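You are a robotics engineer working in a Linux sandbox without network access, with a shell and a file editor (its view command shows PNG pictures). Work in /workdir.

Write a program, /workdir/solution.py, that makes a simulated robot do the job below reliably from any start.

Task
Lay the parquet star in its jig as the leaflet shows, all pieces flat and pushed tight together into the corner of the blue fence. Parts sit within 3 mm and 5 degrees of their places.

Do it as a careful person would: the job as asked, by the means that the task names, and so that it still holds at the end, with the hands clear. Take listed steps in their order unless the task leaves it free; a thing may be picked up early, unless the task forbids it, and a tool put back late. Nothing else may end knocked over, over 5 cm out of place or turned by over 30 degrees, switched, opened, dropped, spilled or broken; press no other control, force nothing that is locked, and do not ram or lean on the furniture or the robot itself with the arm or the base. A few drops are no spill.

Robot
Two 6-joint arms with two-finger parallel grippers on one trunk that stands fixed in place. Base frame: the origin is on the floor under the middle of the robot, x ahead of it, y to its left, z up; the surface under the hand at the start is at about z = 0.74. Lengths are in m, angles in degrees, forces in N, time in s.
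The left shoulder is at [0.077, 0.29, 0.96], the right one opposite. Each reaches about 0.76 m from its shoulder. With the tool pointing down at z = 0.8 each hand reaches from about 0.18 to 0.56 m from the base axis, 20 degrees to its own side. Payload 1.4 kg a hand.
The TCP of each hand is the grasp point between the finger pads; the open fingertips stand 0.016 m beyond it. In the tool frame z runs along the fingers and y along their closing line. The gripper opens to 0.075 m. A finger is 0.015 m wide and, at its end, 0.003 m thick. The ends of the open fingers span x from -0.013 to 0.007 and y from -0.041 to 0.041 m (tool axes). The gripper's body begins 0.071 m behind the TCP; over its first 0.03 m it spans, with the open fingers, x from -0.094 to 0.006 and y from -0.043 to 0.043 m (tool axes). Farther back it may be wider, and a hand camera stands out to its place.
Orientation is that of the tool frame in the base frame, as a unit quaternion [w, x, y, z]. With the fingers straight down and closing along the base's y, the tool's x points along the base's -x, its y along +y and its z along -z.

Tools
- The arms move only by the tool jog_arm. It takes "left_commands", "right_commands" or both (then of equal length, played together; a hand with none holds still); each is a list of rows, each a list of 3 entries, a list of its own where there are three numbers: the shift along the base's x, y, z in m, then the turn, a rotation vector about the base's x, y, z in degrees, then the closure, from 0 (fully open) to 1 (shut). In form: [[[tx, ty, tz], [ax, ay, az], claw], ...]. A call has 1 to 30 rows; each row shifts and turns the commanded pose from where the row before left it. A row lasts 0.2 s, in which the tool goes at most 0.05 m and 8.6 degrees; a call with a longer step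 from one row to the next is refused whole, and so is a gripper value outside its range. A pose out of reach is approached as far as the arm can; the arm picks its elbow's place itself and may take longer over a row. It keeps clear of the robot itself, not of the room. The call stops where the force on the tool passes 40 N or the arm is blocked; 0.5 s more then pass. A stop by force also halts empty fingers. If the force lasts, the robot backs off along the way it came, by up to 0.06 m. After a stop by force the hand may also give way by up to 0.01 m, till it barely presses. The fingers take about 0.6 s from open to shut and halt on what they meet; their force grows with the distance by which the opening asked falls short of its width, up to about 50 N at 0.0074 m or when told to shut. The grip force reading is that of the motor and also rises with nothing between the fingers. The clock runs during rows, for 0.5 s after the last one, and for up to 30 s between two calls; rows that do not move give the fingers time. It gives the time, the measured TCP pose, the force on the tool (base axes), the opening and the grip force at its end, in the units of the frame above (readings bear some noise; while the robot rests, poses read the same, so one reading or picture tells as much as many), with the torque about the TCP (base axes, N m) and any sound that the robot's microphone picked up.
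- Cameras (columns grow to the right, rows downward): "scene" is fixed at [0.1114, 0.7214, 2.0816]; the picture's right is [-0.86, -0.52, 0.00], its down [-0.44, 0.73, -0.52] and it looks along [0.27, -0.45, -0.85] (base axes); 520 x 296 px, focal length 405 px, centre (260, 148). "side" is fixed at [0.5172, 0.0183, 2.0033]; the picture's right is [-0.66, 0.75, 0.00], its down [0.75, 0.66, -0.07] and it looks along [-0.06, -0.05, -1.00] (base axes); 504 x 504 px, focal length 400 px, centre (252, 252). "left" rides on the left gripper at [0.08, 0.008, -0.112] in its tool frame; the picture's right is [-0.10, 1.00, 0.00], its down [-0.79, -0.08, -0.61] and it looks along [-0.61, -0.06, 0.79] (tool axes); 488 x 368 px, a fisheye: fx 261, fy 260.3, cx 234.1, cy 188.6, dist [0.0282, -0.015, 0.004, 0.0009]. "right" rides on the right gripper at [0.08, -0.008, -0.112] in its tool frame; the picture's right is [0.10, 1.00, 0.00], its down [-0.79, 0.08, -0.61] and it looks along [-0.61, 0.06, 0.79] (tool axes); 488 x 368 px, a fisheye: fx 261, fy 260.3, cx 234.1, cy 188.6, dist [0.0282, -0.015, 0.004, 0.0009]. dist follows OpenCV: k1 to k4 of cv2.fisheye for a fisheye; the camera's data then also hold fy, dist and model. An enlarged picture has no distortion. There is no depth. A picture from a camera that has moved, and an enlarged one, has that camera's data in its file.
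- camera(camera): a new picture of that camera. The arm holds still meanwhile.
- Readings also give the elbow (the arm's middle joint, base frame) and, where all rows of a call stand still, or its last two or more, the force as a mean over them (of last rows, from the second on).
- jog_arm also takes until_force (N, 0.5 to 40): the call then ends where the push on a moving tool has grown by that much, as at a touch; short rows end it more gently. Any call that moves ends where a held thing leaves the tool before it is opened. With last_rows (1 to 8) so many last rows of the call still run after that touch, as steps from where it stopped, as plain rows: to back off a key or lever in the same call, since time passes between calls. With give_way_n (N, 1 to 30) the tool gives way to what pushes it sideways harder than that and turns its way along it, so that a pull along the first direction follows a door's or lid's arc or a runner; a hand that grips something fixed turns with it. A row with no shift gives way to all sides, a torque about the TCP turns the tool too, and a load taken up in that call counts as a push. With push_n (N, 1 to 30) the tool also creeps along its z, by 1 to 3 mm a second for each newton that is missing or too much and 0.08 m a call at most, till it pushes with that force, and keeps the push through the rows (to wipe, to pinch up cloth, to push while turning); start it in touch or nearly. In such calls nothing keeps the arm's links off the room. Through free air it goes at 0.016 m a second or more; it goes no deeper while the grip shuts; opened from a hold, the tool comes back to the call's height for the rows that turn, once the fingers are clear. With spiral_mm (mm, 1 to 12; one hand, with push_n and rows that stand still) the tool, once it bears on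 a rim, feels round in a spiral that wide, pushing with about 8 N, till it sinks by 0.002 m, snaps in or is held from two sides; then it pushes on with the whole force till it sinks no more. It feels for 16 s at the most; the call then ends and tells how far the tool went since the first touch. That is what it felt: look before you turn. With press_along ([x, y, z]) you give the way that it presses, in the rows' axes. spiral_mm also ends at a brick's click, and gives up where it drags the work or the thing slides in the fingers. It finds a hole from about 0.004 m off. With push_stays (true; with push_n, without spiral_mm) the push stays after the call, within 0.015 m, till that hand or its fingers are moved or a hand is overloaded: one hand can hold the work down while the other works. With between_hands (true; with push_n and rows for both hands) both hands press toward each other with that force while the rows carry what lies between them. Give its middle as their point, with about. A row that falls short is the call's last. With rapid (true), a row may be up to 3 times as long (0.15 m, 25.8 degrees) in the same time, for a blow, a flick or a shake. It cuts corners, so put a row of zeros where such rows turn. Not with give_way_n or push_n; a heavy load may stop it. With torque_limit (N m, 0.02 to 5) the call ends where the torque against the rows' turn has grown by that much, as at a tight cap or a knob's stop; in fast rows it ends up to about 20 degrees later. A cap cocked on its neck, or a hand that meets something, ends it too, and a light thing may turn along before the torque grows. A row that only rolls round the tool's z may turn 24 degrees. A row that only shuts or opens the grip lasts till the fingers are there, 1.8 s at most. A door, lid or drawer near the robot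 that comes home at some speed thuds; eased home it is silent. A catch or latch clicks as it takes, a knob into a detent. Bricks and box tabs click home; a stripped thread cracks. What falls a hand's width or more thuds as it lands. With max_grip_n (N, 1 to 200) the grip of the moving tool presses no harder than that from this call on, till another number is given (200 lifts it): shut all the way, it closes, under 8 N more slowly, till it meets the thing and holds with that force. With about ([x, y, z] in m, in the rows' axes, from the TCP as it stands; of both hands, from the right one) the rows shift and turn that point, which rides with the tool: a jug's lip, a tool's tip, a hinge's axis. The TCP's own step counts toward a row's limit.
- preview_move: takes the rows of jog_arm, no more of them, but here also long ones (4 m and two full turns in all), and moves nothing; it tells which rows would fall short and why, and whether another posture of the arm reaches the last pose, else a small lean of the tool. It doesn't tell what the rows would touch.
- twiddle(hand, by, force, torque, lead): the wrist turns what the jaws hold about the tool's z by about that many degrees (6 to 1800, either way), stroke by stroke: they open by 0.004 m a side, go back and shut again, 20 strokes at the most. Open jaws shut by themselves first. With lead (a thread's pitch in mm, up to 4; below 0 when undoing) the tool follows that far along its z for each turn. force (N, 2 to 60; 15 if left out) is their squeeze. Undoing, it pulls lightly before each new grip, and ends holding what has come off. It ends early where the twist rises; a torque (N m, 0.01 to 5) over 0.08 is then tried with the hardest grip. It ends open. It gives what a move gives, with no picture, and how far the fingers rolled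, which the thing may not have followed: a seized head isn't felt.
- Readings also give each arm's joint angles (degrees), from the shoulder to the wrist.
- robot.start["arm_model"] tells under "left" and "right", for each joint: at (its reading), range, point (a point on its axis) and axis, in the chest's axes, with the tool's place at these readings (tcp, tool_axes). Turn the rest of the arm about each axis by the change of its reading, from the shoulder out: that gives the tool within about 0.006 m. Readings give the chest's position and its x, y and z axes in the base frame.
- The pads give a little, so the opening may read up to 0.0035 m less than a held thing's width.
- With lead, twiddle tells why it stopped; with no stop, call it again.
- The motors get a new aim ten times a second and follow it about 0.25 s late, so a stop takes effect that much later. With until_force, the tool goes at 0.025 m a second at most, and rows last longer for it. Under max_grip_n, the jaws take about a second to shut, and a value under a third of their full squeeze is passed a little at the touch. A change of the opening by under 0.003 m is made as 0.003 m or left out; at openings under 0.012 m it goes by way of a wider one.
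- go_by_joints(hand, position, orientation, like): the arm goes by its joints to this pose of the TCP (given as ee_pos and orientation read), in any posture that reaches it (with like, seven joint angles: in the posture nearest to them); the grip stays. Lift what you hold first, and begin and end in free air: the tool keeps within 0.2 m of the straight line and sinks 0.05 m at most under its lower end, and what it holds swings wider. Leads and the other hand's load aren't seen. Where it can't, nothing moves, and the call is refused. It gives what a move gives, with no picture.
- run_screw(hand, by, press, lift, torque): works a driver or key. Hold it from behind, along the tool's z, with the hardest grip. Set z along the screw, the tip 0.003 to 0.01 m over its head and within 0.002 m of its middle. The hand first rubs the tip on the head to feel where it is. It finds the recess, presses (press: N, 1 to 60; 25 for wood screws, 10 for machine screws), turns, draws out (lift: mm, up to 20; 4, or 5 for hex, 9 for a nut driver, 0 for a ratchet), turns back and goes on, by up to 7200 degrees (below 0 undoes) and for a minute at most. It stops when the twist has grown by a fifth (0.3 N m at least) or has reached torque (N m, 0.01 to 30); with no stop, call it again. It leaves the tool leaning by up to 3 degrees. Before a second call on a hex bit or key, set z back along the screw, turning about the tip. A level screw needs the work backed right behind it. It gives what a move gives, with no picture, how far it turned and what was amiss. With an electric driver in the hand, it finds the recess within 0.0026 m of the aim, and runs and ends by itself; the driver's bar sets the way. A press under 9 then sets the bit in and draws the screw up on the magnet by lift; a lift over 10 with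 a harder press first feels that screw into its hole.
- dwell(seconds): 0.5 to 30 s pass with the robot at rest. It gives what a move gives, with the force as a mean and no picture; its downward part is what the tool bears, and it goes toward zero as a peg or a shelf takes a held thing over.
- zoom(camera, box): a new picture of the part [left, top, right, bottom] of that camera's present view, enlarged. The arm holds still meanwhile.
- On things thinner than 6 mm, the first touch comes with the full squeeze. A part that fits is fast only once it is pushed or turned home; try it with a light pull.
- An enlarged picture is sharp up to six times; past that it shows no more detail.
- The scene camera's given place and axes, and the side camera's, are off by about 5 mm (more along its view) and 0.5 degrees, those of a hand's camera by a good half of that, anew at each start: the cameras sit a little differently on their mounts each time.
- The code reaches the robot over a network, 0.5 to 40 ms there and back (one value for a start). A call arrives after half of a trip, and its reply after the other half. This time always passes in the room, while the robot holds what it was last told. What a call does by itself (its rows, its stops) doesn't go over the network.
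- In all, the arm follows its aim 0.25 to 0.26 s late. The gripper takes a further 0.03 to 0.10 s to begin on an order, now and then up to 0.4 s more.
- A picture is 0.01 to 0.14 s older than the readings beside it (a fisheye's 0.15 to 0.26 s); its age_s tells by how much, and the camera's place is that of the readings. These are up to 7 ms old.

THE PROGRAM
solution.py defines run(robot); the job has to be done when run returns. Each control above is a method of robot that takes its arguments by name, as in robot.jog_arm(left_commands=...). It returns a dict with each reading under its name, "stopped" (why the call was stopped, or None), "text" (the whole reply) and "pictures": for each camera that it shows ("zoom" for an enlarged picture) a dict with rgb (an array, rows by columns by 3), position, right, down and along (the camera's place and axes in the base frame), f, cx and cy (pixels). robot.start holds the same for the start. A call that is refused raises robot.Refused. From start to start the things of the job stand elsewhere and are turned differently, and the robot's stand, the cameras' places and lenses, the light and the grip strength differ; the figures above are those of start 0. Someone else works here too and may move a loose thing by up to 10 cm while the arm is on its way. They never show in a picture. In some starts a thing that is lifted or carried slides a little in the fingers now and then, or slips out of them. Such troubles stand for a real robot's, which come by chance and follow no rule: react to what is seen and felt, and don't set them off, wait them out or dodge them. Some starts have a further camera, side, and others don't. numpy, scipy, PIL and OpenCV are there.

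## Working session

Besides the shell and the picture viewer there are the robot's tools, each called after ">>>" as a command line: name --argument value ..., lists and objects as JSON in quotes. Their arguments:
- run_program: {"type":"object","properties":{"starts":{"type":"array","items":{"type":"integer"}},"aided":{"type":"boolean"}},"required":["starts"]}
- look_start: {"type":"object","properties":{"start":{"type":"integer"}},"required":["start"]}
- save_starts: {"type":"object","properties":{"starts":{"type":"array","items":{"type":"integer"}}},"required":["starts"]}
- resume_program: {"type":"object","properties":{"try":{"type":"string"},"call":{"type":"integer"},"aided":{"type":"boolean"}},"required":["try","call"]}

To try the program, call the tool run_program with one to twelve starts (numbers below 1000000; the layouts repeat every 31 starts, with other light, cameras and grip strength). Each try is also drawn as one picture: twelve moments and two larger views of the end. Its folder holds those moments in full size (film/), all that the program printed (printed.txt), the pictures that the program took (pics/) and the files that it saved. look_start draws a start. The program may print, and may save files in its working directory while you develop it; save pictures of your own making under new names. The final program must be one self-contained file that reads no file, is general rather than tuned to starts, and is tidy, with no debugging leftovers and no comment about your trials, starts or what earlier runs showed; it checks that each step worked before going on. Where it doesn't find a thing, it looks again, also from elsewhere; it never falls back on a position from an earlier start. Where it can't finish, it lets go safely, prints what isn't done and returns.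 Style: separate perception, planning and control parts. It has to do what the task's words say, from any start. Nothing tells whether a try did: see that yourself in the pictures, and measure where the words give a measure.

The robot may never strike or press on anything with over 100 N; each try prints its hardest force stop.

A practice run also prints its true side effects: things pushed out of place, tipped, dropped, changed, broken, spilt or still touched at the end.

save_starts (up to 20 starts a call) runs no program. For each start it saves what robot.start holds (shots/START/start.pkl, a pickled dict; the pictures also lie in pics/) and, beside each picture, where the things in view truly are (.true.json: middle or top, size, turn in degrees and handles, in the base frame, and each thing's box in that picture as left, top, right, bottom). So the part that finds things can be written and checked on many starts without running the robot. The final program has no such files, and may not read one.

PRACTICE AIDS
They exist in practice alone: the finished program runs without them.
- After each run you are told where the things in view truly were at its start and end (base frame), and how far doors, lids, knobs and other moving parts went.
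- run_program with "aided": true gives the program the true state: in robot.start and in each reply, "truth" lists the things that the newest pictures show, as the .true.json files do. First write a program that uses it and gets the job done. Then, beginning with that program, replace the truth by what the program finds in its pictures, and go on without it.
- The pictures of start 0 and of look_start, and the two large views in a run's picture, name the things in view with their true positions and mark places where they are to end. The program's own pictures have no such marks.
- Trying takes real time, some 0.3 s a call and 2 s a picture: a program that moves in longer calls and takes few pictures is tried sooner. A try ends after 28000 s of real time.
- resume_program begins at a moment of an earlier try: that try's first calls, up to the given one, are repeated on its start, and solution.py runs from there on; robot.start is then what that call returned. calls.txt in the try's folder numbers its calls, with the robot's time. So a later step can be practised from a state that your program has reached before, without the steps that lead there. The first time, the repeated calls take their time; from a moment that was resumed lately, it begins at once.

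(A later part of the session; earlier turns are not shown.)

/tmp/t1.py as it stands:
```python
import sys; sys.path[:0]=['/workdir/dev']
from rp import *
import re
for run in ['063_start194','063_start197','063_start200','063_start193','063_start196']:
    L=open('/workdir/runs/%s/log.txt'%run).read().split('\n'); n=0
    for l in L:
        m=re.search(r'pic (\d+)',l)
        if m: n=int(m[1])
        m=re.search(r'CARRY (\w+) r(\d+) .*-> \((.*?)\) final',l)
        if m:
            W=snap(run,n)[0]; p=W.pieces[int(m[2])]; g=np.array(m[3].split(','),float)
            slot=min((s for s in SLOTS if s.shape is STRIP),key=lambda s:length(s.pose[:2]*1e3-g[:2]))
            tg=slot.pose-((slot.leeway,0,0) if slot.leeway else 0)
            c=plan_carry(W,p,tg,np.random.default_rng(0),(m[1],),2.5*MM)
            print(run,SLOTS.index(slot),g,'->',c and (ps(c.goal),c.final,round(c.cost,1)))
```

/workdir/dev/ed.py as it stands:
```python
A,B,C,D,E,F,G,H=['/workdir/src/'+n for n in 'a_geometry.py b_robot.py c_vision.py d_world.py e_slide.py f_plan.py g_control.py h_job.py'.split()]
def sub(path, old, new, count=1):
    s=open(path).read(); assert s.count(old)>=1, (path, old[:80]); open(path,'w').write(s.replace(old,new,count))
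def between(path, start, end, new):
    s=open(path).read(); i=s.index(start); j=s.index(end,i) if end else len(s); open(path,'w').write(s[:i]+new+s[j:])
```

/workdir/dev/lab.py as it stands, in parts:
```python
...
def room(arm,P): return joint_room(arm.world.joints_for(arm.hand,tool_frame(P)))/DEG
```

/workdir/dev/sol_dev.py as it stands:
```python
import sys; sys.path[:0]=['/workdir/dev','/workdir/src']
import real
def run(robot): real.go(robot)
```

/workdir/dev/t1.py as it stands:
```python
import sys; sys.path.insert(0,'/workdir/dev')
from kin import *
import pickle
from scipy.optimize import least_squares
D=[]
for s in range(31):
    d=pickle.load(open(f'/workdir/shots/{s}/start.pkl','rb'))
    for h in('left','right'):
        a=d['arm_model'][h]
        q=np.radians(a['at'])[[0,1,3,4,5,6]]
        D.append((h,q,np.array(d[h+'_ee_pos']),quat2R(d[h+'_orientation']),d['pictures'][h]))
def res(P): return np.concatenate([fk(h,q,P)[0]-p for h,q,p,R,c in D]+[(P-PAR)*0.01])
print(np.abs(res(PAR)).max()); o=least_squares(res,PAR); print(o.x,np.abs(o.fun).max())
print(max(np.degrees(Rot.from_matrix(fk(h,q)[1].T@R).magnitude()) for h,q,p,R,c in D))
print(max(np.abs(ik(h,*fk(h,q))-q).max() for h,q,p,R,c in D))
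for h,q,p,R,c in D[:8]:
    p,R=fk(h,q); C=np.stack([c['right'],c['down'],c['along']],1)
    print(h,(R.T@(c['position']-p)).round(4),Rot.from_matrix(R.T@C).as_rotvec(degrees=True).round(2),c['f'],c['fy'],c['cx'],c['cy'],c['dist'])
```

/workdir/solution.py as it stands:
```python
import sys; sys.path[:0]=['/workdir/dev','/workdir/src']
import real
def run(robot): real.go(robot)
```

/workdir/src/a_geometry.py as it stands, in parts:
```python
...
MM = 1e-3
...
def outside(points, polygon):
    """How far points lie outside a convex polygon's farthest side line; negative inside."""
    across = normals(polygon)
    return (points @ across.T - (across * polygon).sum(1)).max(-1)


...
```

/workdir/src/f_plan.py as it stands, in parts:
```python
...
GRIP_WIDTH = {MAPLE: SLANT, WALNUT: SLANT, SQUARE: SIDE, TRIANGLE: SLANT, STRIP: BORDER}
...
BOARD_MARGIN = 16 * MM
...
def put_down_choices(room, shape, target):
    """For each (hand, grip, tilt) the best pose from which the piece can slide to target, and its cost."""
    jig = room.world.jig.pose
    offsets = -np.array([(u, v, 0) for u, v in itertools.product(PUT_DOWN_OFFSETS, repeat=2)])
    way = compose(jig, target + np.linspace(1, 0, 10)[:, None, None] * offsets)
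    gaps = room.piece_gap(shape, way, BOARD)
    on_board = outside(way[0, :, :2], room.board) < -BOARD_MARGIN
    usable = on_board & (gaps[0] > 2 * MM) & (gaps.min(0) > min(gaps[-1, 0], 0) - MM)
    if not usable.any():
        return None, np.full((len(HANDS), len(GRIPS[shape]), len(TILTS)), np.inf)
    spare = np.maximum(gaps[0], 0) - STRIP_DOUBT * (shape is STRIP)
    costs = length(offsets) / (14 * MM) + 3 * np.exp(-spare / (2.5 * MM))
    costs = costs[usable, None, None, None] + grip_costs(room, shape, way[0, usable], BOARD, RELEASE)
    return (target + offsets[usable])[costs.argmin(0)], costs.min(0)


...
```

```bash
cd /workdir/dev; python - <<'E'
from ed import *
sub(F,'''    on_board = outside(way[0, :, :2], room.board) < -BOARD_MARGIN
    usable''','''    on_board = outside(way[0, :, :2], room.board) < -min(BOARD_MARGIN, GRIP_WIDTH[shape] / 2 - 3 * MM)
    usable''')
E
python /tmp/t1.py | grep " 19 \| 18 "; cp sol_dev.py ../solution.py; python corners.py ../runs/063_start19[1-4]; cat corners.py
```

```text
063_start194 18 [-130. -244.    0.] -> ('(-133,-244,0)', True, np.float64(2.0))
063_start194 19 [-248. -127.  -90.] -> ('(-253,-130,-90)', True, np.float64(3.7))
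063_start194 19 [-244. -127.  -90.] -> ('(-253,-130,-90)', True, np.float64(2.4))
063_start194 19 [-248. -127.  -90.] -> ('(-253,-130,-90)', True, np.float64(2.6))
063_start197 18 [-133. -241.    0.] -> ('(-133,-241,0)', True, np.float64(1.8))
063_start197 19 [-244. -127.  -90.] -> ('(-253,-130,-90)', True, np.float64(2.7))
063_start197 19 [-244. -127.  -90.] -> ('(-253,-130,-90)', True, np.float64(3.3))
063_start200 18 [-130. -244.    0.] -> ('(-133,-244,0)', True, np.float64(2.0))
063_start200 19 [-244. -127.  -90.] -> ('(-253,-130,-90)', True, np.float64(2.7))
063_start200 19 [-244. -127.  -90.] -> ('(-253,-130,-90)', True, np.float64(2.8))
063_start193 18 [-130. -244.    0.] -> ('(-133,-244,0)', True, np.float64(2.1))
063_start193 19 [-244. -127.  -90.] -> ('(-253,-130,-90)', True, np.float64(2.3))
063_start196 18 [-130. -244.    0.] -> ('(-133,-244,0)', True, np.float64(2.9))
063_start196 19 [-244. -127.  -90.] -> ('(-248,-130,-90)', True, np.float64(2.1))
063_start196 18 [-127. -244.    0.] -> ('(-130,-253,0)', True, np.float64(2.4))
# mosaic of the last four enlarged hand pictures (the review's corners) of each run
import sys,glob,json,cv2,numpy as np
rows=[]
for d in sys.argv[1:]:
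    fs=[f for f in sorted(glob.glob(d+'/pics/*_zoom.json'),key=lambda f:int(f.split('/')[-1].split('_')[0])) if json.load(open(f))['position'][2]<1.4][-4:]
    ims=[cv2.resize(cv2.imread(f[:-4]+'png'),(488,488)) for f in fs]
    ims=[np.clip(i.astype(np.float32)*95/np.median(i),0,255).astype(np.uint8) for i in ims]
    row=np.hstack(ims); cv2.putText(row,d.rstrip('/').split('/')[-1],(5,20),0,.7,(0,255,255),2); rows.append(row)
cv2.imwrite('/tmp/a.png',np.vstack(rows))
```

View /tmp/a.png

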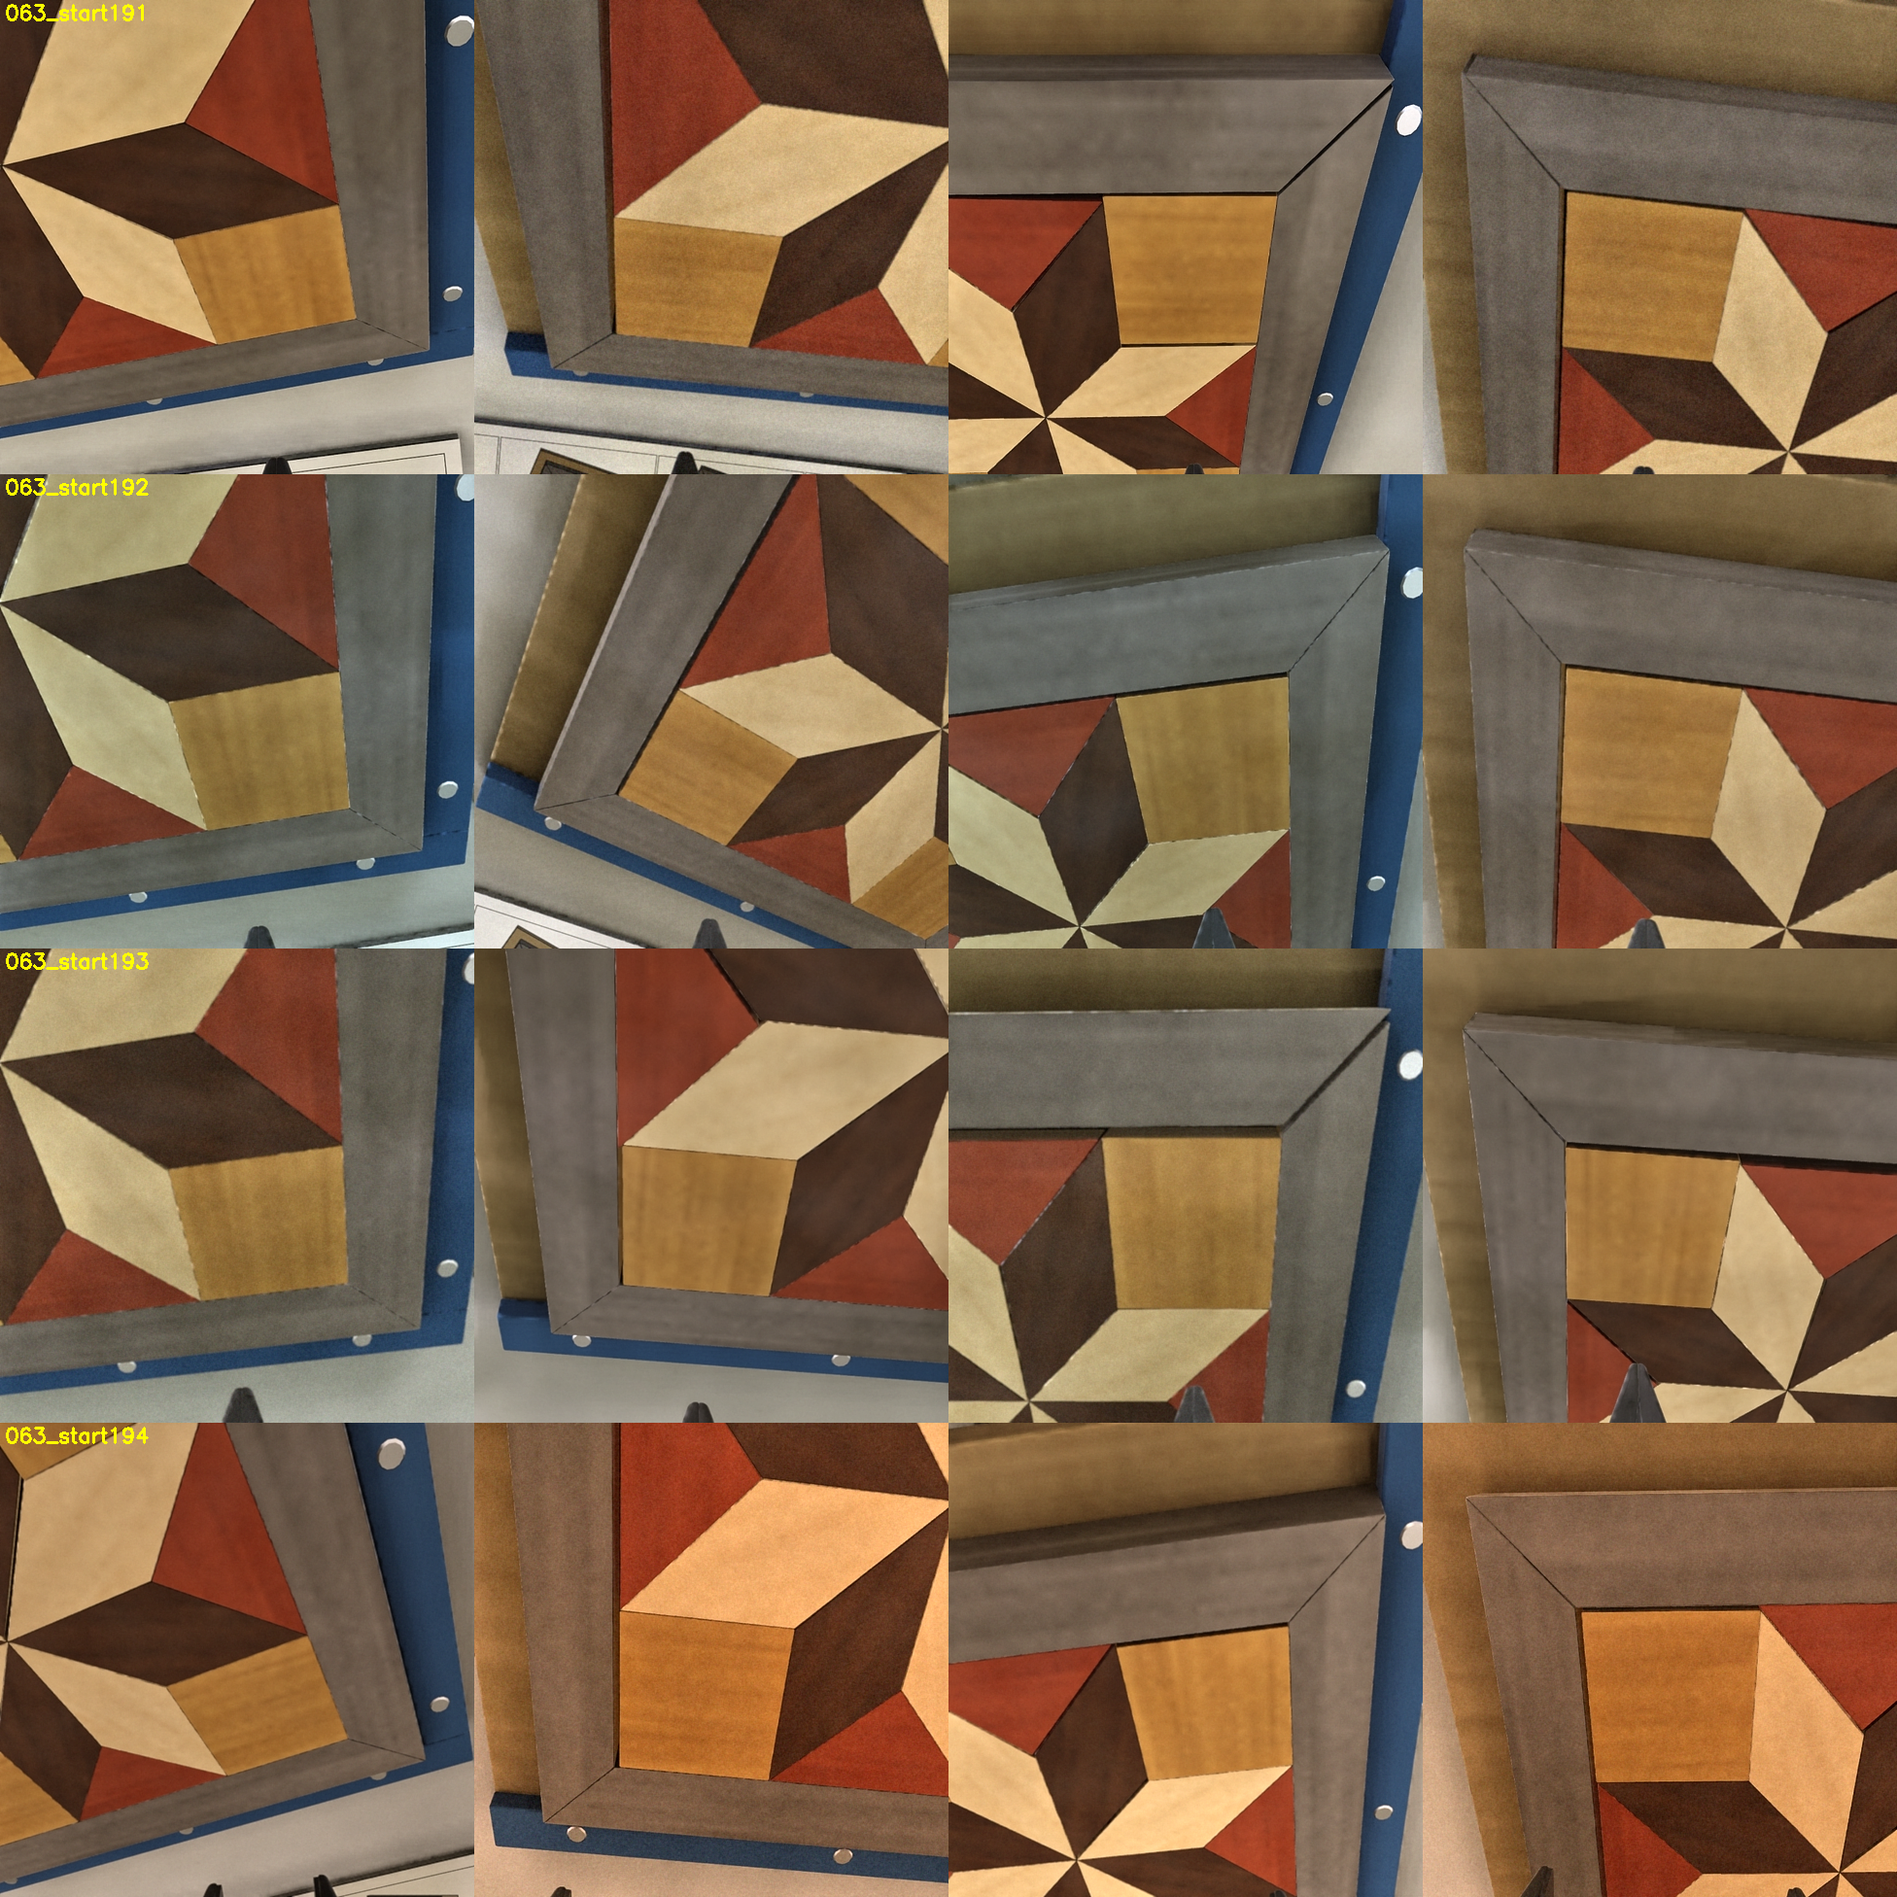

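>>> run_program --starts '[190,221,226,252,203,205,206,208,209,210,211,213]'

```text
start 190: the program ran to its end; ended at 1941 s after 694 calls; force stops 0; side effects: none; picture: runs/064_start190/film.png
truly, at the start (base frame, m): maple diamond middle [0.206, 0.086, 0.749], turned 78.0 degrees; walnut diamond middle [0.291, -0.19, 0.749], turned -96.0 degrees; maple diamond middle [0.286, 0.566, 0.749], turned 12.0 degrees; walnut diamond middle [0.409, -0.163, 0.749], turned 15.0 degrees; maple diamond middle [0.293, -0.362, 0.749], turned -75.0 degrees; walnut diamond middle [0.52, 0.535, 0.749], turned 14.0 degrees; maple diamond middle [0.401, -0.476, 0.749], turned 77.0 degrees; walnut diamond middle [0.248, 0.367, 0.749], turned -107.0 degrees; oak square middle [0.45, 0.251, 0.749], turned -18.0 degrees; cherry triangle middle [0.663, 0.319, 0.749], turned -30.0 degrees; ash border strip middle [0.515, 0.355, 0.749], turned -90.0 degrees; oak square middle [0.602, 0.127, 0.749], turned 76.0 degrees; cherry triangle middle [0.451, -0.267, 0.749], turned 99.0 degrees; ash border strip middle [0.522, -0.242, 0.749], turned -93.0 degrees; oak square middle [0.424, 0.382, 0.749], turned -31.0 degrees; cherry triangle middle [0.305, 0.259, 0.749], turned 163.0 degrees
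truly, at the end (base frame, m): maple diamond middle [0.375, 0.032, 0.761], turned 22.0 degrees; walnut diamond middle [0.374, 0.071, 0.761], turned -22.0 degrees; maple diamond middle [0.402, 0.098, 0.761], turned -67.0 degrees; walnut diamond middle [0.468, 0.032, 0.761], turned -23.0 degrees; maple diamond middle [0.441, 0.005, 0.761], turned 112.0 degrees; walnut diamond middle [0.441, 0.098, 0.761], turned -112.0 degrees; maple diamond middle [0.468, 0.071, 0.761], turned -158.0 degrees; walnut diamond middle [0.402, 0.005, 0.761], turned 67.0 degrees; oak square middle [0.487, -0.014, 0.761], turned -90.0 degrees; cherry triangle middle [0.421, -0.022, 0.761], turned 0.0 degrees; ash border strip middle [0.528, 0.05, 0.761], turned 90.0 degrees; oak square middle [0.355, 0.117, 0.761], turned 0.0 degrees; cherry triangle middle [0.495, 0.051, 0.761], turned 90.0 degrees; ash border strip middle [0.421, -0.057, 0.761], turned 0.0 degrees; oak square middle [0.487, 0.117, 0.761], turned -90.0 degrees; cherry triangle middle [0.346, 0.05, 0.761], turned -90.0 degrees
DONE {'search': 1, 'carry': 21, 'push': 32, 'fetch': 1} cpu 202 max err 1.0

start 221: the program ran to its end; ended at 1810 s after 649 calls; force stops 0; side effects: none; picture: runs/064_start221/film.png
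truly, at the start (base frame, m): maple diamond middle [0.206, 0.086, 0.749], turned 78.0 degrees; walnut diamond middle [0.291, -0.19, 0.749], turned -96.0 degrees; maple diamond middle [0.286, 0.566, 0.749], turned 12.0 degrees; walnut diamond middle [0.409, -0.163, 0.749], turned 15.0 degrees; maple diamond middle [0.293, -0.362, 0.749], turned -75.0 degrees; walnut diamond middle [0.52, 0.535, 0.749], turned 14.0 degrees; maple diamond middle [0.401, -0.476, 0.749], turned 77.0 degrees; walnut diamond middle [0.248, 0.367, 0.749], turned -107.0 degrees; oak square middle [0.45, 0.251, 0.749], turned -18.0 degrees; cherry triangle middle [0.663, 0.319, 0.749], turned -30.0 degrees; ash border strip middle [0.515, 0.355, 0.749], turned -90.0 degrees; oak square middle [0.602, 0.127, 0.749], turned 76.0 degrees; cherry triangle middle [0.451, -0.267, 0.749], turned 99.0 degrees; ash border strip middle [0.522, -0.242, 0.749], turned -93.0 degrees; oak square middle [0.424, 0.382, 0.749], turned -31.0 degrees; cherry triangle middle [0.305, 0.259, 0.749], turned 163.0 degrees
truly, at the end (base frame, m): maple diamond middle [0.375, 0.032, 0.761], turned 22.0 degrees; walnut diamond middle [0.374, 0.071, 0.761], turned -22.0 degrees; maple diamond middle [0.402, 0.098, 0.761], turned -68.0 degrees; walnut diamond middle [0.441, 0.098, 0.761], turned 67.0 degrees; maple diamond middle [0.441, 0.005, 0.761], turned 112.0 degrees; walnut diamond middle [0.468, 0.032, 0.761], turned -23.0 degrees; maple diamond middle [0.468, 0.071, 0.761], turned -158.0 degrees; walnut diamond middle [0.402, 0.005, 0.761], turned 67.0 degrees; oak square middle [0.487, -0.014, 0.761], turned -90.0 degrees; cherry triangle middle [0.421, -0.022, 0.761], turned -1.0 degrees; ash border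 strip middle [0.528, 0.05, 0.761], turned 90.0 degrees; oak square middle [0.356, 0.117, 0.761], turned 0.0 degrees; cherry triangle middle [0.495, 0.051, 0.761], turned 90.0 degrees; ash border strip middle [0.421, -0.057, 0.761], turned 0.0 degrees; oak square middle [0.487, 0.117, 0.761], turned -90.0 degrees; cherry triangle middle [0.346, 0.05, 0.761], turned -90.0 degrees
DONE {'carry': 21, 'push': 34, 'seek': 1, 'fetch': 1} cpu 181 max err 1.3

start 226: the program ran to its end; ended at 1976 s after 724 calls; force stops 0; side effects: none; picture: runs/064_start226/film.png
truly, at the start (base frame, m): maple diamond middle [0.217, 0.041, 0.749], turned 65.0 degrees; walnut diamond middle [0.23, -0.316, 0.749], turned -93.0 degrees; maple diamond middle [0.429, 0.18, 0.749], turned -120.0 degrees; walnut diamond middle [0.398, -0.38, 0.749], turned -180.0 degrees; maple diamond middle [0.349, -0.474, 0.749], turned 33.0 degrees; walnut diamond middle [0.269, 0.375, 0.749], turned -2.0 degrees; maple diamond middle [0.439, -0.474, 0.749], turned 90.0 degrees; walnut diamond middle [0.348, 0.272, 0.749], turned -90.0 degrees; oak square middle [0.241, -0.062, 0.749], turned 175.0 degrees; cherry triangle middle [0.45, 0.281, 0.749], turned -164.0 degrees; ash border strip middle [0.527, 0.217, 0.749], turned -91.0 degrees; oak square middle [0.344, -0.302, 0.749], turned -100.0 degrees; cherry triangle middle [0.316, -0.61, 0.749], turned 128.0 degrees; ash border strip middle [0.507, -0.418, 0.749], turned -95.0 degrees; oak square middle [0.257, 0.21, 0.749], turned 59.0 degrees; cherry triangle middle [0.44, 0.378, 0.749], turned -47.0 degrees
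truly, at the end (base frame, m): maple diamond middle [0.374, -0.118, 0.761], turned 22.0 degrees; walnut diamond middle [0.402, -0.145, 0.761], turned -113.0 degrees; maple diamond middle [0.441, -0.145, 0.761], turned -68.0 degrees; walnut diamond middle [0.441, -0.052, 0.761], turned -112.0 degrees; maple diamond middle [0.402, -0.052, 0.761], turned -67.0 degrees; walnut diamond middle [0.375, -0.079, 0.761], turned -22.0 degrees; maple diamond middle [0.468, -0.079, 0.761], turned -157.0 degrees; walnut diamond middle [0.468, -0.118, 0.761], turned 158.0 degrees; oak square middle [0.487, -0.165, 0.761], turned -90.0 degrees; cherry triangle middle [0.421, -0.025, 0.761], turned -180.0 degrees; ash border strip middle [0.421, 0.008, 0.761], turned 180.0 degrees; oak square middle [0.487, -0.033, 0.761], turned -180.0 degrees; cherry triangle middle [0.495, -0.099, 0.761], turned 90.0 degrees; ash border strip middle [0.528, -0.099, 0.761], turned 90.0 degrees; oak square middle [0.356, -0.033, 0.761], turned 0.0 degrees; cherry triangle middle [0.421, -0.173, 0.761], turned 0.0 degrees
DONE {'search': 1, 'carry': 23, 'push': 37, 'fetch': 3} cpu 206 max err 1.0

start 252: the program ran to its end; ended at 2087 s after 749 calls; force stops 0; side effects: none; picture: runs/064_start252/film.png
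truly, at the start (base frame, m): maple diamond middle [0.206, 0.086, 0.749], turned 78.0 degrees; walnut diamond middle [0.291, -0.19, 0.749], turned -96.0 degrees; maple diamond middle [0.286, 0.566, 0.749], turned 12.0 degrees; walnut diamond middle [0.409, -0.163, 0.749], turned 15.0 degrees; maple diamond middle [0.293, -0.362, 0.749], turned -75.0 degrees; walnut diamond middle [0.52, 0.535, 0.749], turned 14.0 degrees; maple diamond middle [0.401, -0.476, 0.749], turned 77.0 degrees; walnut diamond middle [0.248, 0.367, 0.749], turned -107.0 degrees; oak square middle [0.45, 0.251, 0.749], turned -18.0 degrees; cherry triangle middle [0.663, 0.319, 0.749], turned -30.0 degrees; ash border strip middle [0.515, 0.355, 0.749], turned -90.0 degrees; oak square middle [0.602, 0.127, 0.749], turned 76.0 degrees; cherry triangle middle [0.451, -0.267, 0.749], turned 99.0 degrees; ash border strip middle [0.522, -0.242, 0.749], turned -93.0 degrees; oak square middle [0.424, 0.382, 0.749], turned -31.0 degrees; cherry triangle middle [0.305, 0.259, 0.749], turned 163.0 degrees
truly, at the end (base frame, m): maple diamond middle [0.375, 0.032, 0.761], turned 23.0 degrees; walnut diamond middle [0.375, 0.071, 0.761], turned -22.0 degrees; maple diamond middle [0.402, 0.098, 0.761], turned -67.0 degrees; walnut diamond middle [0.468, 0.032, 0.761], turned -23.0 degrees; maple diamond middle [0.441, 0.005, 0.761], turned 112.0 degrees; walnut diamond middle [0.441, 0.098, 0.761], turned -112.0 degrees; maple diamond middle [0.468, 0.071, 0.761], turned -158.0 degrees; walnut diamond middle [0.402, 0.004, 0.761], turned 68.0 degrees; oak square middle [0.487, -0.015, 0.761], turned -90.0 degrees; cherry triangle middle [0.422, -0.023, 0.761], turned -1.0 degrees; ash border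 strip middle [0.528, 0.051, 0.761], turned 90.0 degrees; oak square middle [0.355, 0.117, 0.761], turned 0.0 degrees; cherry triangle middle [0.495, 0.051, 0.761], turned 90.0 degrees; ash border strip middle [0.421, -0.058, 0.761], turned 0.0 degrees; oak square middle [0.487, 0.117, 0.761], turned -90.0 degrees; cherry triangle middle [0.348, 0.051, 0.761], turned -90.0 degrees
DONE {'carry': 23, 'push': 36, 'seek': 1, 'fetch': 2} cpu 230 max err 1.5

start 203: the program ran to its end; ended at 1859 s after 654 calls; force stops 0; side effects: none; picture: runs/064_start203/film.png
truly, at the start (base frame, m): maple diamond middle [0.278, 0.115, 0.749], turned -72.0 degrees; walnut diamond middle [0.483, -0.143, 0.749], turned 63.0 degrees; maple diamond middle [0.309, 0.313, 0.749], turned -173.0 degrees; walnut diamond middle [0.381, -0.183, 0.749], turned -92.0 degrees; maple diamond middle [0.298, -0.185, 0.749], turned 114.0 degrees; walnut diamond middle [0.314, 0.534, 0.749], turned 57.0 degrees; maple diamond middle [0.35, -0.289, 0.749], turned 171.0 degrees; walnut diamond middle [0.389, 0.389, 0.749], turned -16.0 degrees; oak square middle [0.429, 0.245, 0.749], turned -91.0 degrees; cherry triangle middle [0.429, 0.463, 0.749], turned -179.0 degrees; ash border strip middle [0.565, 0.355, 0.749], turned -90.0 degrees; oak square middle [0.285, -0.052, 0.749], turned -127.0 degrees; cherry triangle middle [0.603, -0.461, 0.749], turned 29.0 degrees; ash border strip middle [0.565, -0.255, 0.749], turned -90.0 degrees; oak square middle [0.503, 0.346, 0.749], turned -104.0 degrees; cherry triangle middle [0.49, 0.545, 0.749], turned -91.0 degrees
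truly, at the end (base frame, m): maple diamond middle [0.424, 0.032, 0.761], turned -157.0 degrees; walnut diamond middle [0.452, 0.005, 0.761], turned 68.0 degrees; maple diamond middle [0.452, 0.098, 0.761], turned 113.0 degrees; walnut diamond middle [0.491, 0.098, 0.761], turned -112.0 degrees; maple diamond middle [0.518, 0.071, 0.761], turned -158.0 degrees; walnut diamond middle [0.518, 0.032, 0.761], turned -23.0 degrees; maple diamond middle [0.491, 0.005, 0.761], turned -68.0 degrees; walnut diamond middle [0.425, 0.071, 0.761], turned -22.0 degrees; oak square middle [0.405, 0.117, 0.761], turned -90.0 degrees; cherry triangle middle [0.471, 0.125, 0.761], turned -180.0 degrees; ash border strip middle [0.578, 0.051, 0.761], turned 90.0 degrees; oak square middle [0.406, -0.015, 0.761], turned -90.0 degrees; cherry triangle middle [0.397, 0.052, 0.761], turned -90.0 degrees; ash border strip middle [0.471, 0.158, 0.761], turned 180.0 degrees; oak square middle [0.537, 0.117, 0.761], turned -90.0 degrees; cherry triangle middle [0.545, 0.051, 0.761], turned 90.0 degrees
DONE {'carry': 22, 'push': 35, 'fetch': 2} cpu 191 max err 1.4

start 205: the program ran to its end; ended at 2678 s after 932 calls; force stops 0; side effects: none; picture: runs/064_start205/film.png
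truly, at the start (base frame, m): maple diamond middle [0.345, 0.314, 0.749], turned 80.0 degrees; walnut diamond middle [0.34, -0.038, 0.749], turned -99.0 degrees; maple diamond middle [0.43, 0.353, 0.749], turned -86.0 degrees; walnut diamond middle [0.333, -0.177, 0.749], turned -108.0 degrees; maple diamond middle [0.327, -0.328, 0.749], turned 85.0 degrees; walnut diamond middle [0.334, 0.469, 0.749], turned 94.0 degrees; maple diamond middle [0.438, -0.294, 0.749], turned -100.0 degrees; walnut diamond middle [0.429, 0.484, 0.749], turned -81.0 degrees; oak square middle [0.533, 0.302, 0.749], turned -24.0 degrees; cherry triangle middle [0.788, 0.443, 0.749], turned -83.0 degrees; ash border strip middle [0.51, 0.638, 0.749], turned 10.0 degrees; oak square middle [0.525, -0.104, 0.749], turned -142.0 degrees; cherry triangle middle [0.527, -0.24, 0.749], turned -177.0 degrees; ash border strip middle [0.611, -0.228, 0.749], turned -93.0 degrees; oak square middle [0.513, 0.394, 0.749], turned 99.0 degrees; cherry triangle middle [0.521, 0.532, 0.749], turned -10.0 degrees
truly, at the end (base frame, m): maple diamond middle [0.502, 0.148, 0.761], turned 113.0 degrees; walnut diamond middle [0.502, 0.055, 0.761], turned -112.0 degrees; maple diamond middle [0.568, 0.121, 0.761], turned -158.0 degrees; walnut diamond middle [0.541, 0.148, 0.761], turned -112.0 degrees; maple diamond middle [0.473, 0.082, 0.761], turned -157.0 degrees; walnut diamond middle [0.568, 0.082, 0.761], turned -22.0 degrees; maple diamond middle [0.541, 0.055, 0.761], turned -68.0 degrees; walnut diamond middle [0.473, 0.121, 0.761], turned -22.0 degrees; oak square middle [0.587, 0.167, 0.761], turned 0.0 degrees; cherry triangle middle [0.446, 0.101, 0.761], turned -90.0 degrees;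 ash border strip middle [0.628, 0.101, 0.761], turned 90.0 degrees; oak square middle [0.456, 0.035, 0.761], turned -89.0 degrees; cherry triangle middle [0.521, 0.175, 0.761], turned 180.0 degrees; ash border strip middle [0.521, 0.208, 0.761], turned -180.0 degrees; oak square middle [0.587, 0.036, 0.761], turned 90.0 degrees; cherry triangle middle [0.521, 0.027, 0.761], turned 0.0 degrees
DONE {'carry': 23, 'push': 57, 'fetch': 11} cpu 302 max err 1.4

start 206: the program ran to its end; ended at 2145 s after 748 calls; force stops 0; side effects: none; picture: runs/064_start206/film.png
truly, at the start (base frame, m): maple diamond middle [0.302, 0.331, 0.749], turned -120.0 degrees; walnut diamond middle [0.388, -0.125, 0.749], turned -76.0 degrees; maple diamond middle [0.382, 0.35, 0.749], turned -89.0 degrees; walnut diamond middle [0.303, 0.02, 0.749], turned 65.0 degrees; maple diamond middle [0.269, -0.241, 0.749], turned -119.0 degrees; walnut diamond middle [0.345, 0.474, 0.749], turned 179.0 degrees; maple diamond middle [0.38, -0.218, 0.749], turned 3.0 degrees; walnut diamond middle [0.574, 0.607, 0.749], turned 6.0 degrees; oak square middle [0.477, 0.305, 0.749], turned -92.0 degrees; cherry triangle middle [0.419, 0.598, 0.749], turned -151.0 degrees; ash border strip middle [0.564, 0.419, 0.749], turned -95.0 degrees; oak square middle [0.487, -0.107, 0.749], turned -81.0 degrees; cherry triangle middle [0.474, -0.291, 0.749], turned -163.0 degrees; ash border strip middle [0.563, -0.27, 0.749], turned -89.0 degrees; oak square middle [0.492, 0.393, 0.749], turned -82.0 degrees; cherry triangle middle [0.755, 0.471, 0.749], turned -168.0 degrees
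truly, at the end (base frame, m): maple diamond middle [0.452, 0.148, 0.761], turned 113.0 degrees; walnut diamond middle [0.425, 0.121, 0.761], turned -22.0 degrees; maple diamond middle [0.518, 0.121, 0.761], turned 22.0 degrees; walnut diamond middle [0.452, 0.055, 0.761], turned 68.0 degrees; maple diamond middle [0.425, 0.082, 0.761], turned -157.0 degrees; walnut diamond middle [0.518, 0.082, 0.761], turned 157.0 degrees; maple diamond middle [0.491, 0.055, 0.761], turned 112.0 degrees; walnut diamond middle [0.491, 0.148, 0.761], turned -112.0 degrees; oak square middle [0.537, 0.036, 0.761], turned -90.0 degrees; cherry triangle middle [0.545, 0.101, 0.761], turned 90.0 degrees; ash border strip middle [0.578, 0.101, 0.761], turned 90.0 degrees; oak square middle [0.405, 0.167, 0.761], turned 0.0 degrees; cherry triangle middle [0.471, 0.175, 0.761], turned -180.0 degrees; ash border strip middle [0.471, 0.208, 0.761], turned 180.0 degrees; oak square middle [0.537, 0.167, 0.761], turned -90.0 degrees; cherry triangle middle [0.397, 0.101, 0.761], turned -90.0 degrees
DONE {'carry': 22, 'push': 42, 'fetch': 6} cpu 226 max err 1.1

start 208: the program ran to its end; ended at 2004 s after 712 calls; force stops 0; side effects: none; picture: runs/064_start208/film.png
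truly, at the start (base frame, m): maple diamond middle [0.249, 0.123, 0.749], turned -130.0 degrees; walnut diamond middle [0.25, -0.32, 0.749], turned 60.0 degrees; maple diamond middle [0.371, 0.107, 0.749], turned 176.0 degrees; walnut diamond middle [0.25, -0.195, 0.749], turned -71.0 degrees; maple diamond middle [0.274, -0.466, 0.749], turned 36.0 degrees; walnut diamond middle [0.243, 0.251, 0.749], turned -142.0 degrees; maple diamond middle [0.498, -0.591, 0.749], turned -161.0 degrees; walnut diamond middle [0.359, 0.229, 0.749], turned -101.0 degrees; oak square middle [0.409, 0.392, 0.749], turned -7.0 degrees; cherry triangle middle [0.787, 0.162, 0.749], turned -84.0 degrees; ash border strip middle [0.515, 0.205, 0.749], turned -90.0 degrees; oak square middle [0.411, -0.46, 0.749], turned 121.0 degrees; cherry triangle middle [0.662, -0.472, 0.749], turned -91.0 degrees; ash border strip middle [0.513, -0.408, 0.749], turned -84.0 degrees; oak square middle [0.446, 0.2, 0.749], turned 53.0 degrees; cherry triangle middle [0.316, 0.372, 0.749], turned 176.0 degrees
truly, at the end (base frame, m): maple diamond middle [0.375, -0.118, 0.761], turned -158.0 degrees; walnut diamond middle [0.468, -0.118, 0.761], turned -23.0 degrees; maple diamond middle [0.468, -0.079, 0.761], turned -158.0 degrees; walnut diamond middle [0.402, -0.145, 0.761], turned 67.0 degrees; maple diamond middle [0.441, -0.146, 0.761], turned 112.0 degrees; walnut diamond middle [0.375, -0.079, 0.761], turned 158.0 degrees; maple diamond middle [0.402, -0.052, 0.761], turned 113.0 degrees; walnut diamond middle [0.441, -0.052, 0.761], turned -112.0 degrees; oak square middle [0.356, -0.164, 0.761], turned 180.0 degrees; cherry triangle middle [0.347, -0.099, 0.761], turned -90.0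 degrees; ash border strip middle [0.421, 0.008, 0.761], turned 180.0 degrees; oak square middle [0.487, -0.165, 0.761], turned 90.0 degrees; cherry triangle middle [0.421, -0.173, 0.761], turned 0.0 degrees; ash border strip middle [0.528, -0.099, 0.761], turned 90.0 degrees; oak square middle [0.354, -0.033, 0.761], turned 0.0 degrees; cherry triangle middle [0.421, -0.025, 0.761], turned -180.0 degrees
DONE {'carry': 20, 'push': 39, 'fetch': 10, 'search': 1} cpu 207 max err 1.0

start 209: the program ran to its end; ended at 2249 s after 788 calls; force stops 0; side effects: none; picture: runs/064_start209/film.png
truly, at the start (base frame, m): maple diamond middle [0.26, 0.254, 0.749], turned 65.0 degrees; walnut diamond middle [0.297, -0.157, 0.749], turned 169.0 degrees; maple diamond middle [0.374, 0.285, 0.749], turned -156.0 degrees; walnut diamond middle [0.405, -0.174, 0.749], turned -100.0 degrees; maple diamond middle [0.291, -0.395, 0.749], turned 51.0 degrees; walnut diamond middle [0.314, 0.408, 0.749], turned -88.0 degrees; maple diamond middle [0.388, -0.323, 0.749], turned -89.0 degrees; walnut diamond middle [0.431, 0.418, 0.749], turned -56.0 degrees; oak square middle [0.483, 0.284, 0.749], turned 84.0 degrees; cherry triangle middle [0.711, 0.354, 0.749], turned 171.0 degrees; ash border strip middle [0.563, 0.332, 0.749], turned -95.0 degrees; oak square middle [0.487, -0.161, 0.749], turned -90.0 degrees; cherry triangle middle [0.765, -0.221, 0.749], turned -158.0 degrees; ash border strip middle [0.562, -0.256, 0.749], turned -83.0 degrees; oak square middle [0.591, 0.572, 0.749], turned 105.0 degrees; cherry triangle middle [0.442, 0.582, 0.749], turned 70.0 degrees
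truly, at the end (base frame, m): maple diamond middle [0.425, 0.032, 0.761], turned 22.0 degrees; walnut diamond middle [0.452, 0.005, 0.761], turned -113.0 degrees; maple diamond middle [0.452, 0.098, 0.761], turned 112.0 degrees; walnut diamond middle [0.518, 0.032, 0.761], turned 157.0 degrees; maple diamond middle [0.491, 0.005, 0.761], turned -68.0 degrees; walnut diamond middle [0.423, 0.071, 0.761], turned -23.0 degrees; maple diamond middle [0.518, 0.071, 0.761], turned 22.0 degrees; walnut diamond middle [0.491, 0.098, 0.761], turned -112.0 degrees; oak square middle [0.537, 0.117, 0.761], turned 90.0 degrees; cherry triangle middle [0.471, 0.125, 0.761], turned -180.0 degrees; ash border strip middle [0.578, 0.051, 0.761], turned 90.0 degrees; oak square middle [0.537, -0.014, 0.761], turned -90.0 degrees; cherry triangle middle [0.396, 0.05, 0.761], turned -90.0 degrees; ash border strip middle [0.471, -0.058, 0.761], turned 0.0 degrees; oak square middle [0.405, -0.014, 0.761], turned 0.0 degrees; cherry triangle middle [0.472, -0.023, 0.761], turned 0.0 degrees
DONE {'carry': 21, 'push': 53, 'fetch': 2} cpu 257 max err 1.2

start 210: the program ran to its end; ended at 2257 s after 780 calls; force stops 0; side effects: none; picture: runs/064_start210/film.png
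truly, at the start (base frame, m): maple diamond middle [0.351, 0.291, 0.749], turned 83.0 degrees; walnut diamond middle [0.325, -0.042, 0.749], turned -85.0 degrees; maple diamond middle [0.419, 0.292, 0.749], turned -93.0 degrees; walnut diamond middle [0.461, -0.162, 0.749], turned 69.0 degrees; maple diamond middle [0.42, -0.315, 0.749], turned 152.0 degrees; walnut diamond middle [0.364, 0.405, 0.749], turned 5.0 degrees; maple diamond middle [0.538, -0.25, 0.749], turned 90.0 degrees; walnut diamond middle [0.505, 0.468, 0.749], turned -7.0 degrees; oak square middle [0.397, 0.56, 0.749], turned -85.0 degrees; cherry triangle middle [0.508, 0.305, 0.749], turned 50.0 degrees; ash border strip middle [0.618, 0.364, 0.749], turned -91.0 degrees; oak square middle [0.378, -0.159, 0.749], turned -95.0 degrees; cherry triangle middle [0.535, -0.487, 0.749], turned -173.0 degrees; ash border strip middle [0.627, -0.277, 0.749], turned -89.0 degrees; oak square middle [0.787, 0.39, 0.749], turned -159.0 degrees; cherry triangle middle [0.61, 0.547, 0.749], turned -153.0 degrees
truly, at the end (base frame, m): maple diamond middle [0.502, 0.098, 0.761], turned 113.0 degrees; walnut diamond middle [0.474, 0.071, 0.761], turned -22.0 degrees; maple diamond middle [0.568, 0.071, 0.761], turned -158.0 degrees; walnut diamond middle [0.568, 0.032, 0.761], turned -23.0 degrees; maple diamond middle [0.475, 0.032, 0.761], turned -158.0 degrees; walnut diamond middle [0.502, 0.005, 0.761], turned -113.0 degrees; maple diamond middle [0.541, 0.005, 0.761], turned 112.0 degrees; walnut diamond middle [0.541, 0.098, 0.761], turned -112.0 degrees; oak square middle [0.587, 0.117, 0.761], turned 180.0 degrees; cherry triangle middle [0.522, -0.023, 0.761], turned -1.0 degrees; ash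 border strip middle [0.628, 0.051, 0.761], turned 90.0 degrees; oak square middle [0.587, -0.014, 0.761], turned 180.0 degrees; cherry triangle middle [0.446, 0.05, 0.761], turned -91.0 degrees; ash border strip middle [0.52, 0.158, 0.761], turned 180.0 degrees; oak square middle [0.455, -0.014, 0.761], turned 89.0 degrees; cherry triangle middle [0.595, 0.051, 0.761], turned 90.0 degrees
DONE {'fetch': 8, 'push': 44, 'carry': 22} cpu 223 max err 1.4

start 211: the program ran to its end; ended at 1985 s after 696 calls; force stops 1, the hardest at 40 N; side effects: none; picture: runs/064_start211/film.png
truly, at the start (base frame, m): maple diamond middle [0.312, 0.198, 0.749], turned -114.0 degrees; walnut diamond middle [0.28, -0.256, 0.749], turned 142.0 degrees; maple diamond middle [0.424, 0.477, 0.749], turned 111.0 degrees; walnut diamond middle [0.386, -0.28, 0.749], turned -87.0 degrees; maple diamond middle [0.358, -0.406, 0.749], turned -161.0 degrees; walnut diamond middle [0.326, 0.338, 0.749], turned -20.0 degrees; maple diamond middle [0.552, -0.547, 0.749], turned 11.0 degrees; walnut diamond middle [0.772, 0.271, 0.749], turned 66.0 degrees; oak square middle [0.413, 0.157, 0.749], turned 87.0 degrees; cherry triangle middle [0.441, 0.308, 0.749], turned -103.0 degrees; ash border strip middle [0.548, 0.235, 0.749], turned -78.0 degrees; oak square middle [0.706, -0.35, 0.749], turned 170.0 degrees; cherry triangle middle [0.471, -0.459, 0.749], turned -177.0 degrees; ash border strip middle [0.578, -0.369, 0.749], turned -89.0 degrees; oak square middle [0.311, 0.46, 0.749], turned -87.0 degrees; cherry triangle middle [0.651, 0.433, 0.749], turned -137.0 degrees
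truly, at the end (base frame, m): maple diamond middle [0.491, -0.095, 0.761], turned 112.0 degrees; walnut diamond middle [0.518, -0.068, 0.761], turned 157.0 degrees; maple diamond middle [0.452, -0.002, 0.761], turned 113.0 degrees; walnut diamond middle [0.491, -0.002, 0.761], turned -112.0 degrees; maple diamond middle [0.518, -0.029, 0.761], turned -158.0 degrees; walnut diamond middle [0.425, -0.029, 0.761], turned -22.0 degrees; maple diamond middle [0.425, -0.068, 0.761], turned 23.0 degrees; walnut diamond middle [0.452, -0.096, 0.761], turned -113.0 degrees; oak square middle [0.537, 0.017, 0.761], turned 180.0 degrees; cherry triangle middle [0.471, 0.025, 0.761], turned -180.0 degrees; ash border strip middle [0.471, 0.058, 0.761], turned -180.0 degrees; oak square middle [0.405, -0.115, 0.761], turned -90.0 degrees; cherry triangle middle [0.398, -0.049, 0.761], turned -90.0 degrees; ash border strip middle [0.578, -0.049, 0.761], turned 90.0 degrees; oak square middle [0.405, 0.017, 0.761], turned 90.0 degrees; cherry triangle middle [0.545, -0.049, 0.761], turned 90.0 degrees
DONE {'carry': 22, 'push': 41, 'fetch': 6} cpu 195 max err 1.3

start 213: the program ran to its end; ended at 2877 s after 1014 calls; force stops 1, the hardest at 47 N; side effects: none; picture: runs/064_start213/film.png
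truly, at the start (base frame, m): maple diamond middle [0.345, 0.096, 0.749], turned -14.0 degrees; walnut diamond middle [0.336, -0.178, 0.749], turned 104.0 degrees; maple diamond middle [0.458, 0.112, 0.749], turned -83.0 degrees; walnut diamond middle [0.383, -0.344, 0.749], turned -171.0 degrees; maple diamond middle [0.35, -0.445, 0.749], turned 70.0 degrees; walnut diamond middle [0.326, 0.207, 0.749], turned 154.0 degrees; maple diamond middle [0.473, -0.55, 0.749], turned -165.0 degrees; walnut diamond middle [0.794, 0.231, 0.749], turned 144.0 degrees; oak square middle [0.544, 0.081, 0.749], turned -68.0 degrees; cherry triangle middle [0.627, 0.371, 0.749], turned -81.0 degrees; ash border strip middle [0.432, 0.373, 0.749], turned 95.0 degrees; oak square middle [0.692, -0.183, 0.749], turned 174.0 degrees; cherry triangle middle [0.512, -0.451, 0.749], turned -179.0 degrees; ash border strip middle [0.614, -0.395, 0.749], turned -97.0 degrees; oak square middle [0.34, 0.011, 0.749], turned -176.0 degrees; cherry triangle middle [0.52, 0.308, 0.749], turned 53.0 degrees
truly, at the end (base frame, m): maple diamond middle [0.541, -0.146, 0.761], turned -67.0 degrees; walnut diamond middle [0.541, -0.052, 0.761], turned 68.0 degrees; maple diamond middle [0.475, -0.118, 0.761], turned -158.0 degrees; walnut diamond middle [0.568, -0.118, 0.761], turned 158.0 degrees; maple diamond middle [0.502, -0.052, 0.761], turned 113.0 degrees; walnut diamond middle [0.475, -0.079, 0.761], turned 157.0 degrees; maple diamond middle [0.568, -0.08, 0.761], turned -157.0 degrees; walnut diamond middle [0.502, -0.145, 0.761], turned 67.0 degrees; oak square middle [0.456, -0.033, 0.761], turned -90.0 degrees; cherry triangle middle [0.447, -0.098, 0.761], turned -90.0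 degrees; ash border strip middle [0.628, -0.099, 0.761], turned 90.0 degrees; oak square middle [0.454, -0.165, 0.761], turned -180.0 degrees; cherry triangle middle [0.595, -0.099, 0.761], turned 90.0 degrees; ash border strip middle [0.521, 0.008, 0.761], turned 180.0 degrees; oak square middle [0.587, -0.165, 0.761], turned 90.0 degrees; cherry triangle middle [0.521, -0.025, 0.761], turned -180.0 degrees
DONE {'carry': 32, 'push': 60, 'fetch': 12} cpu 310 max err 1.7
```

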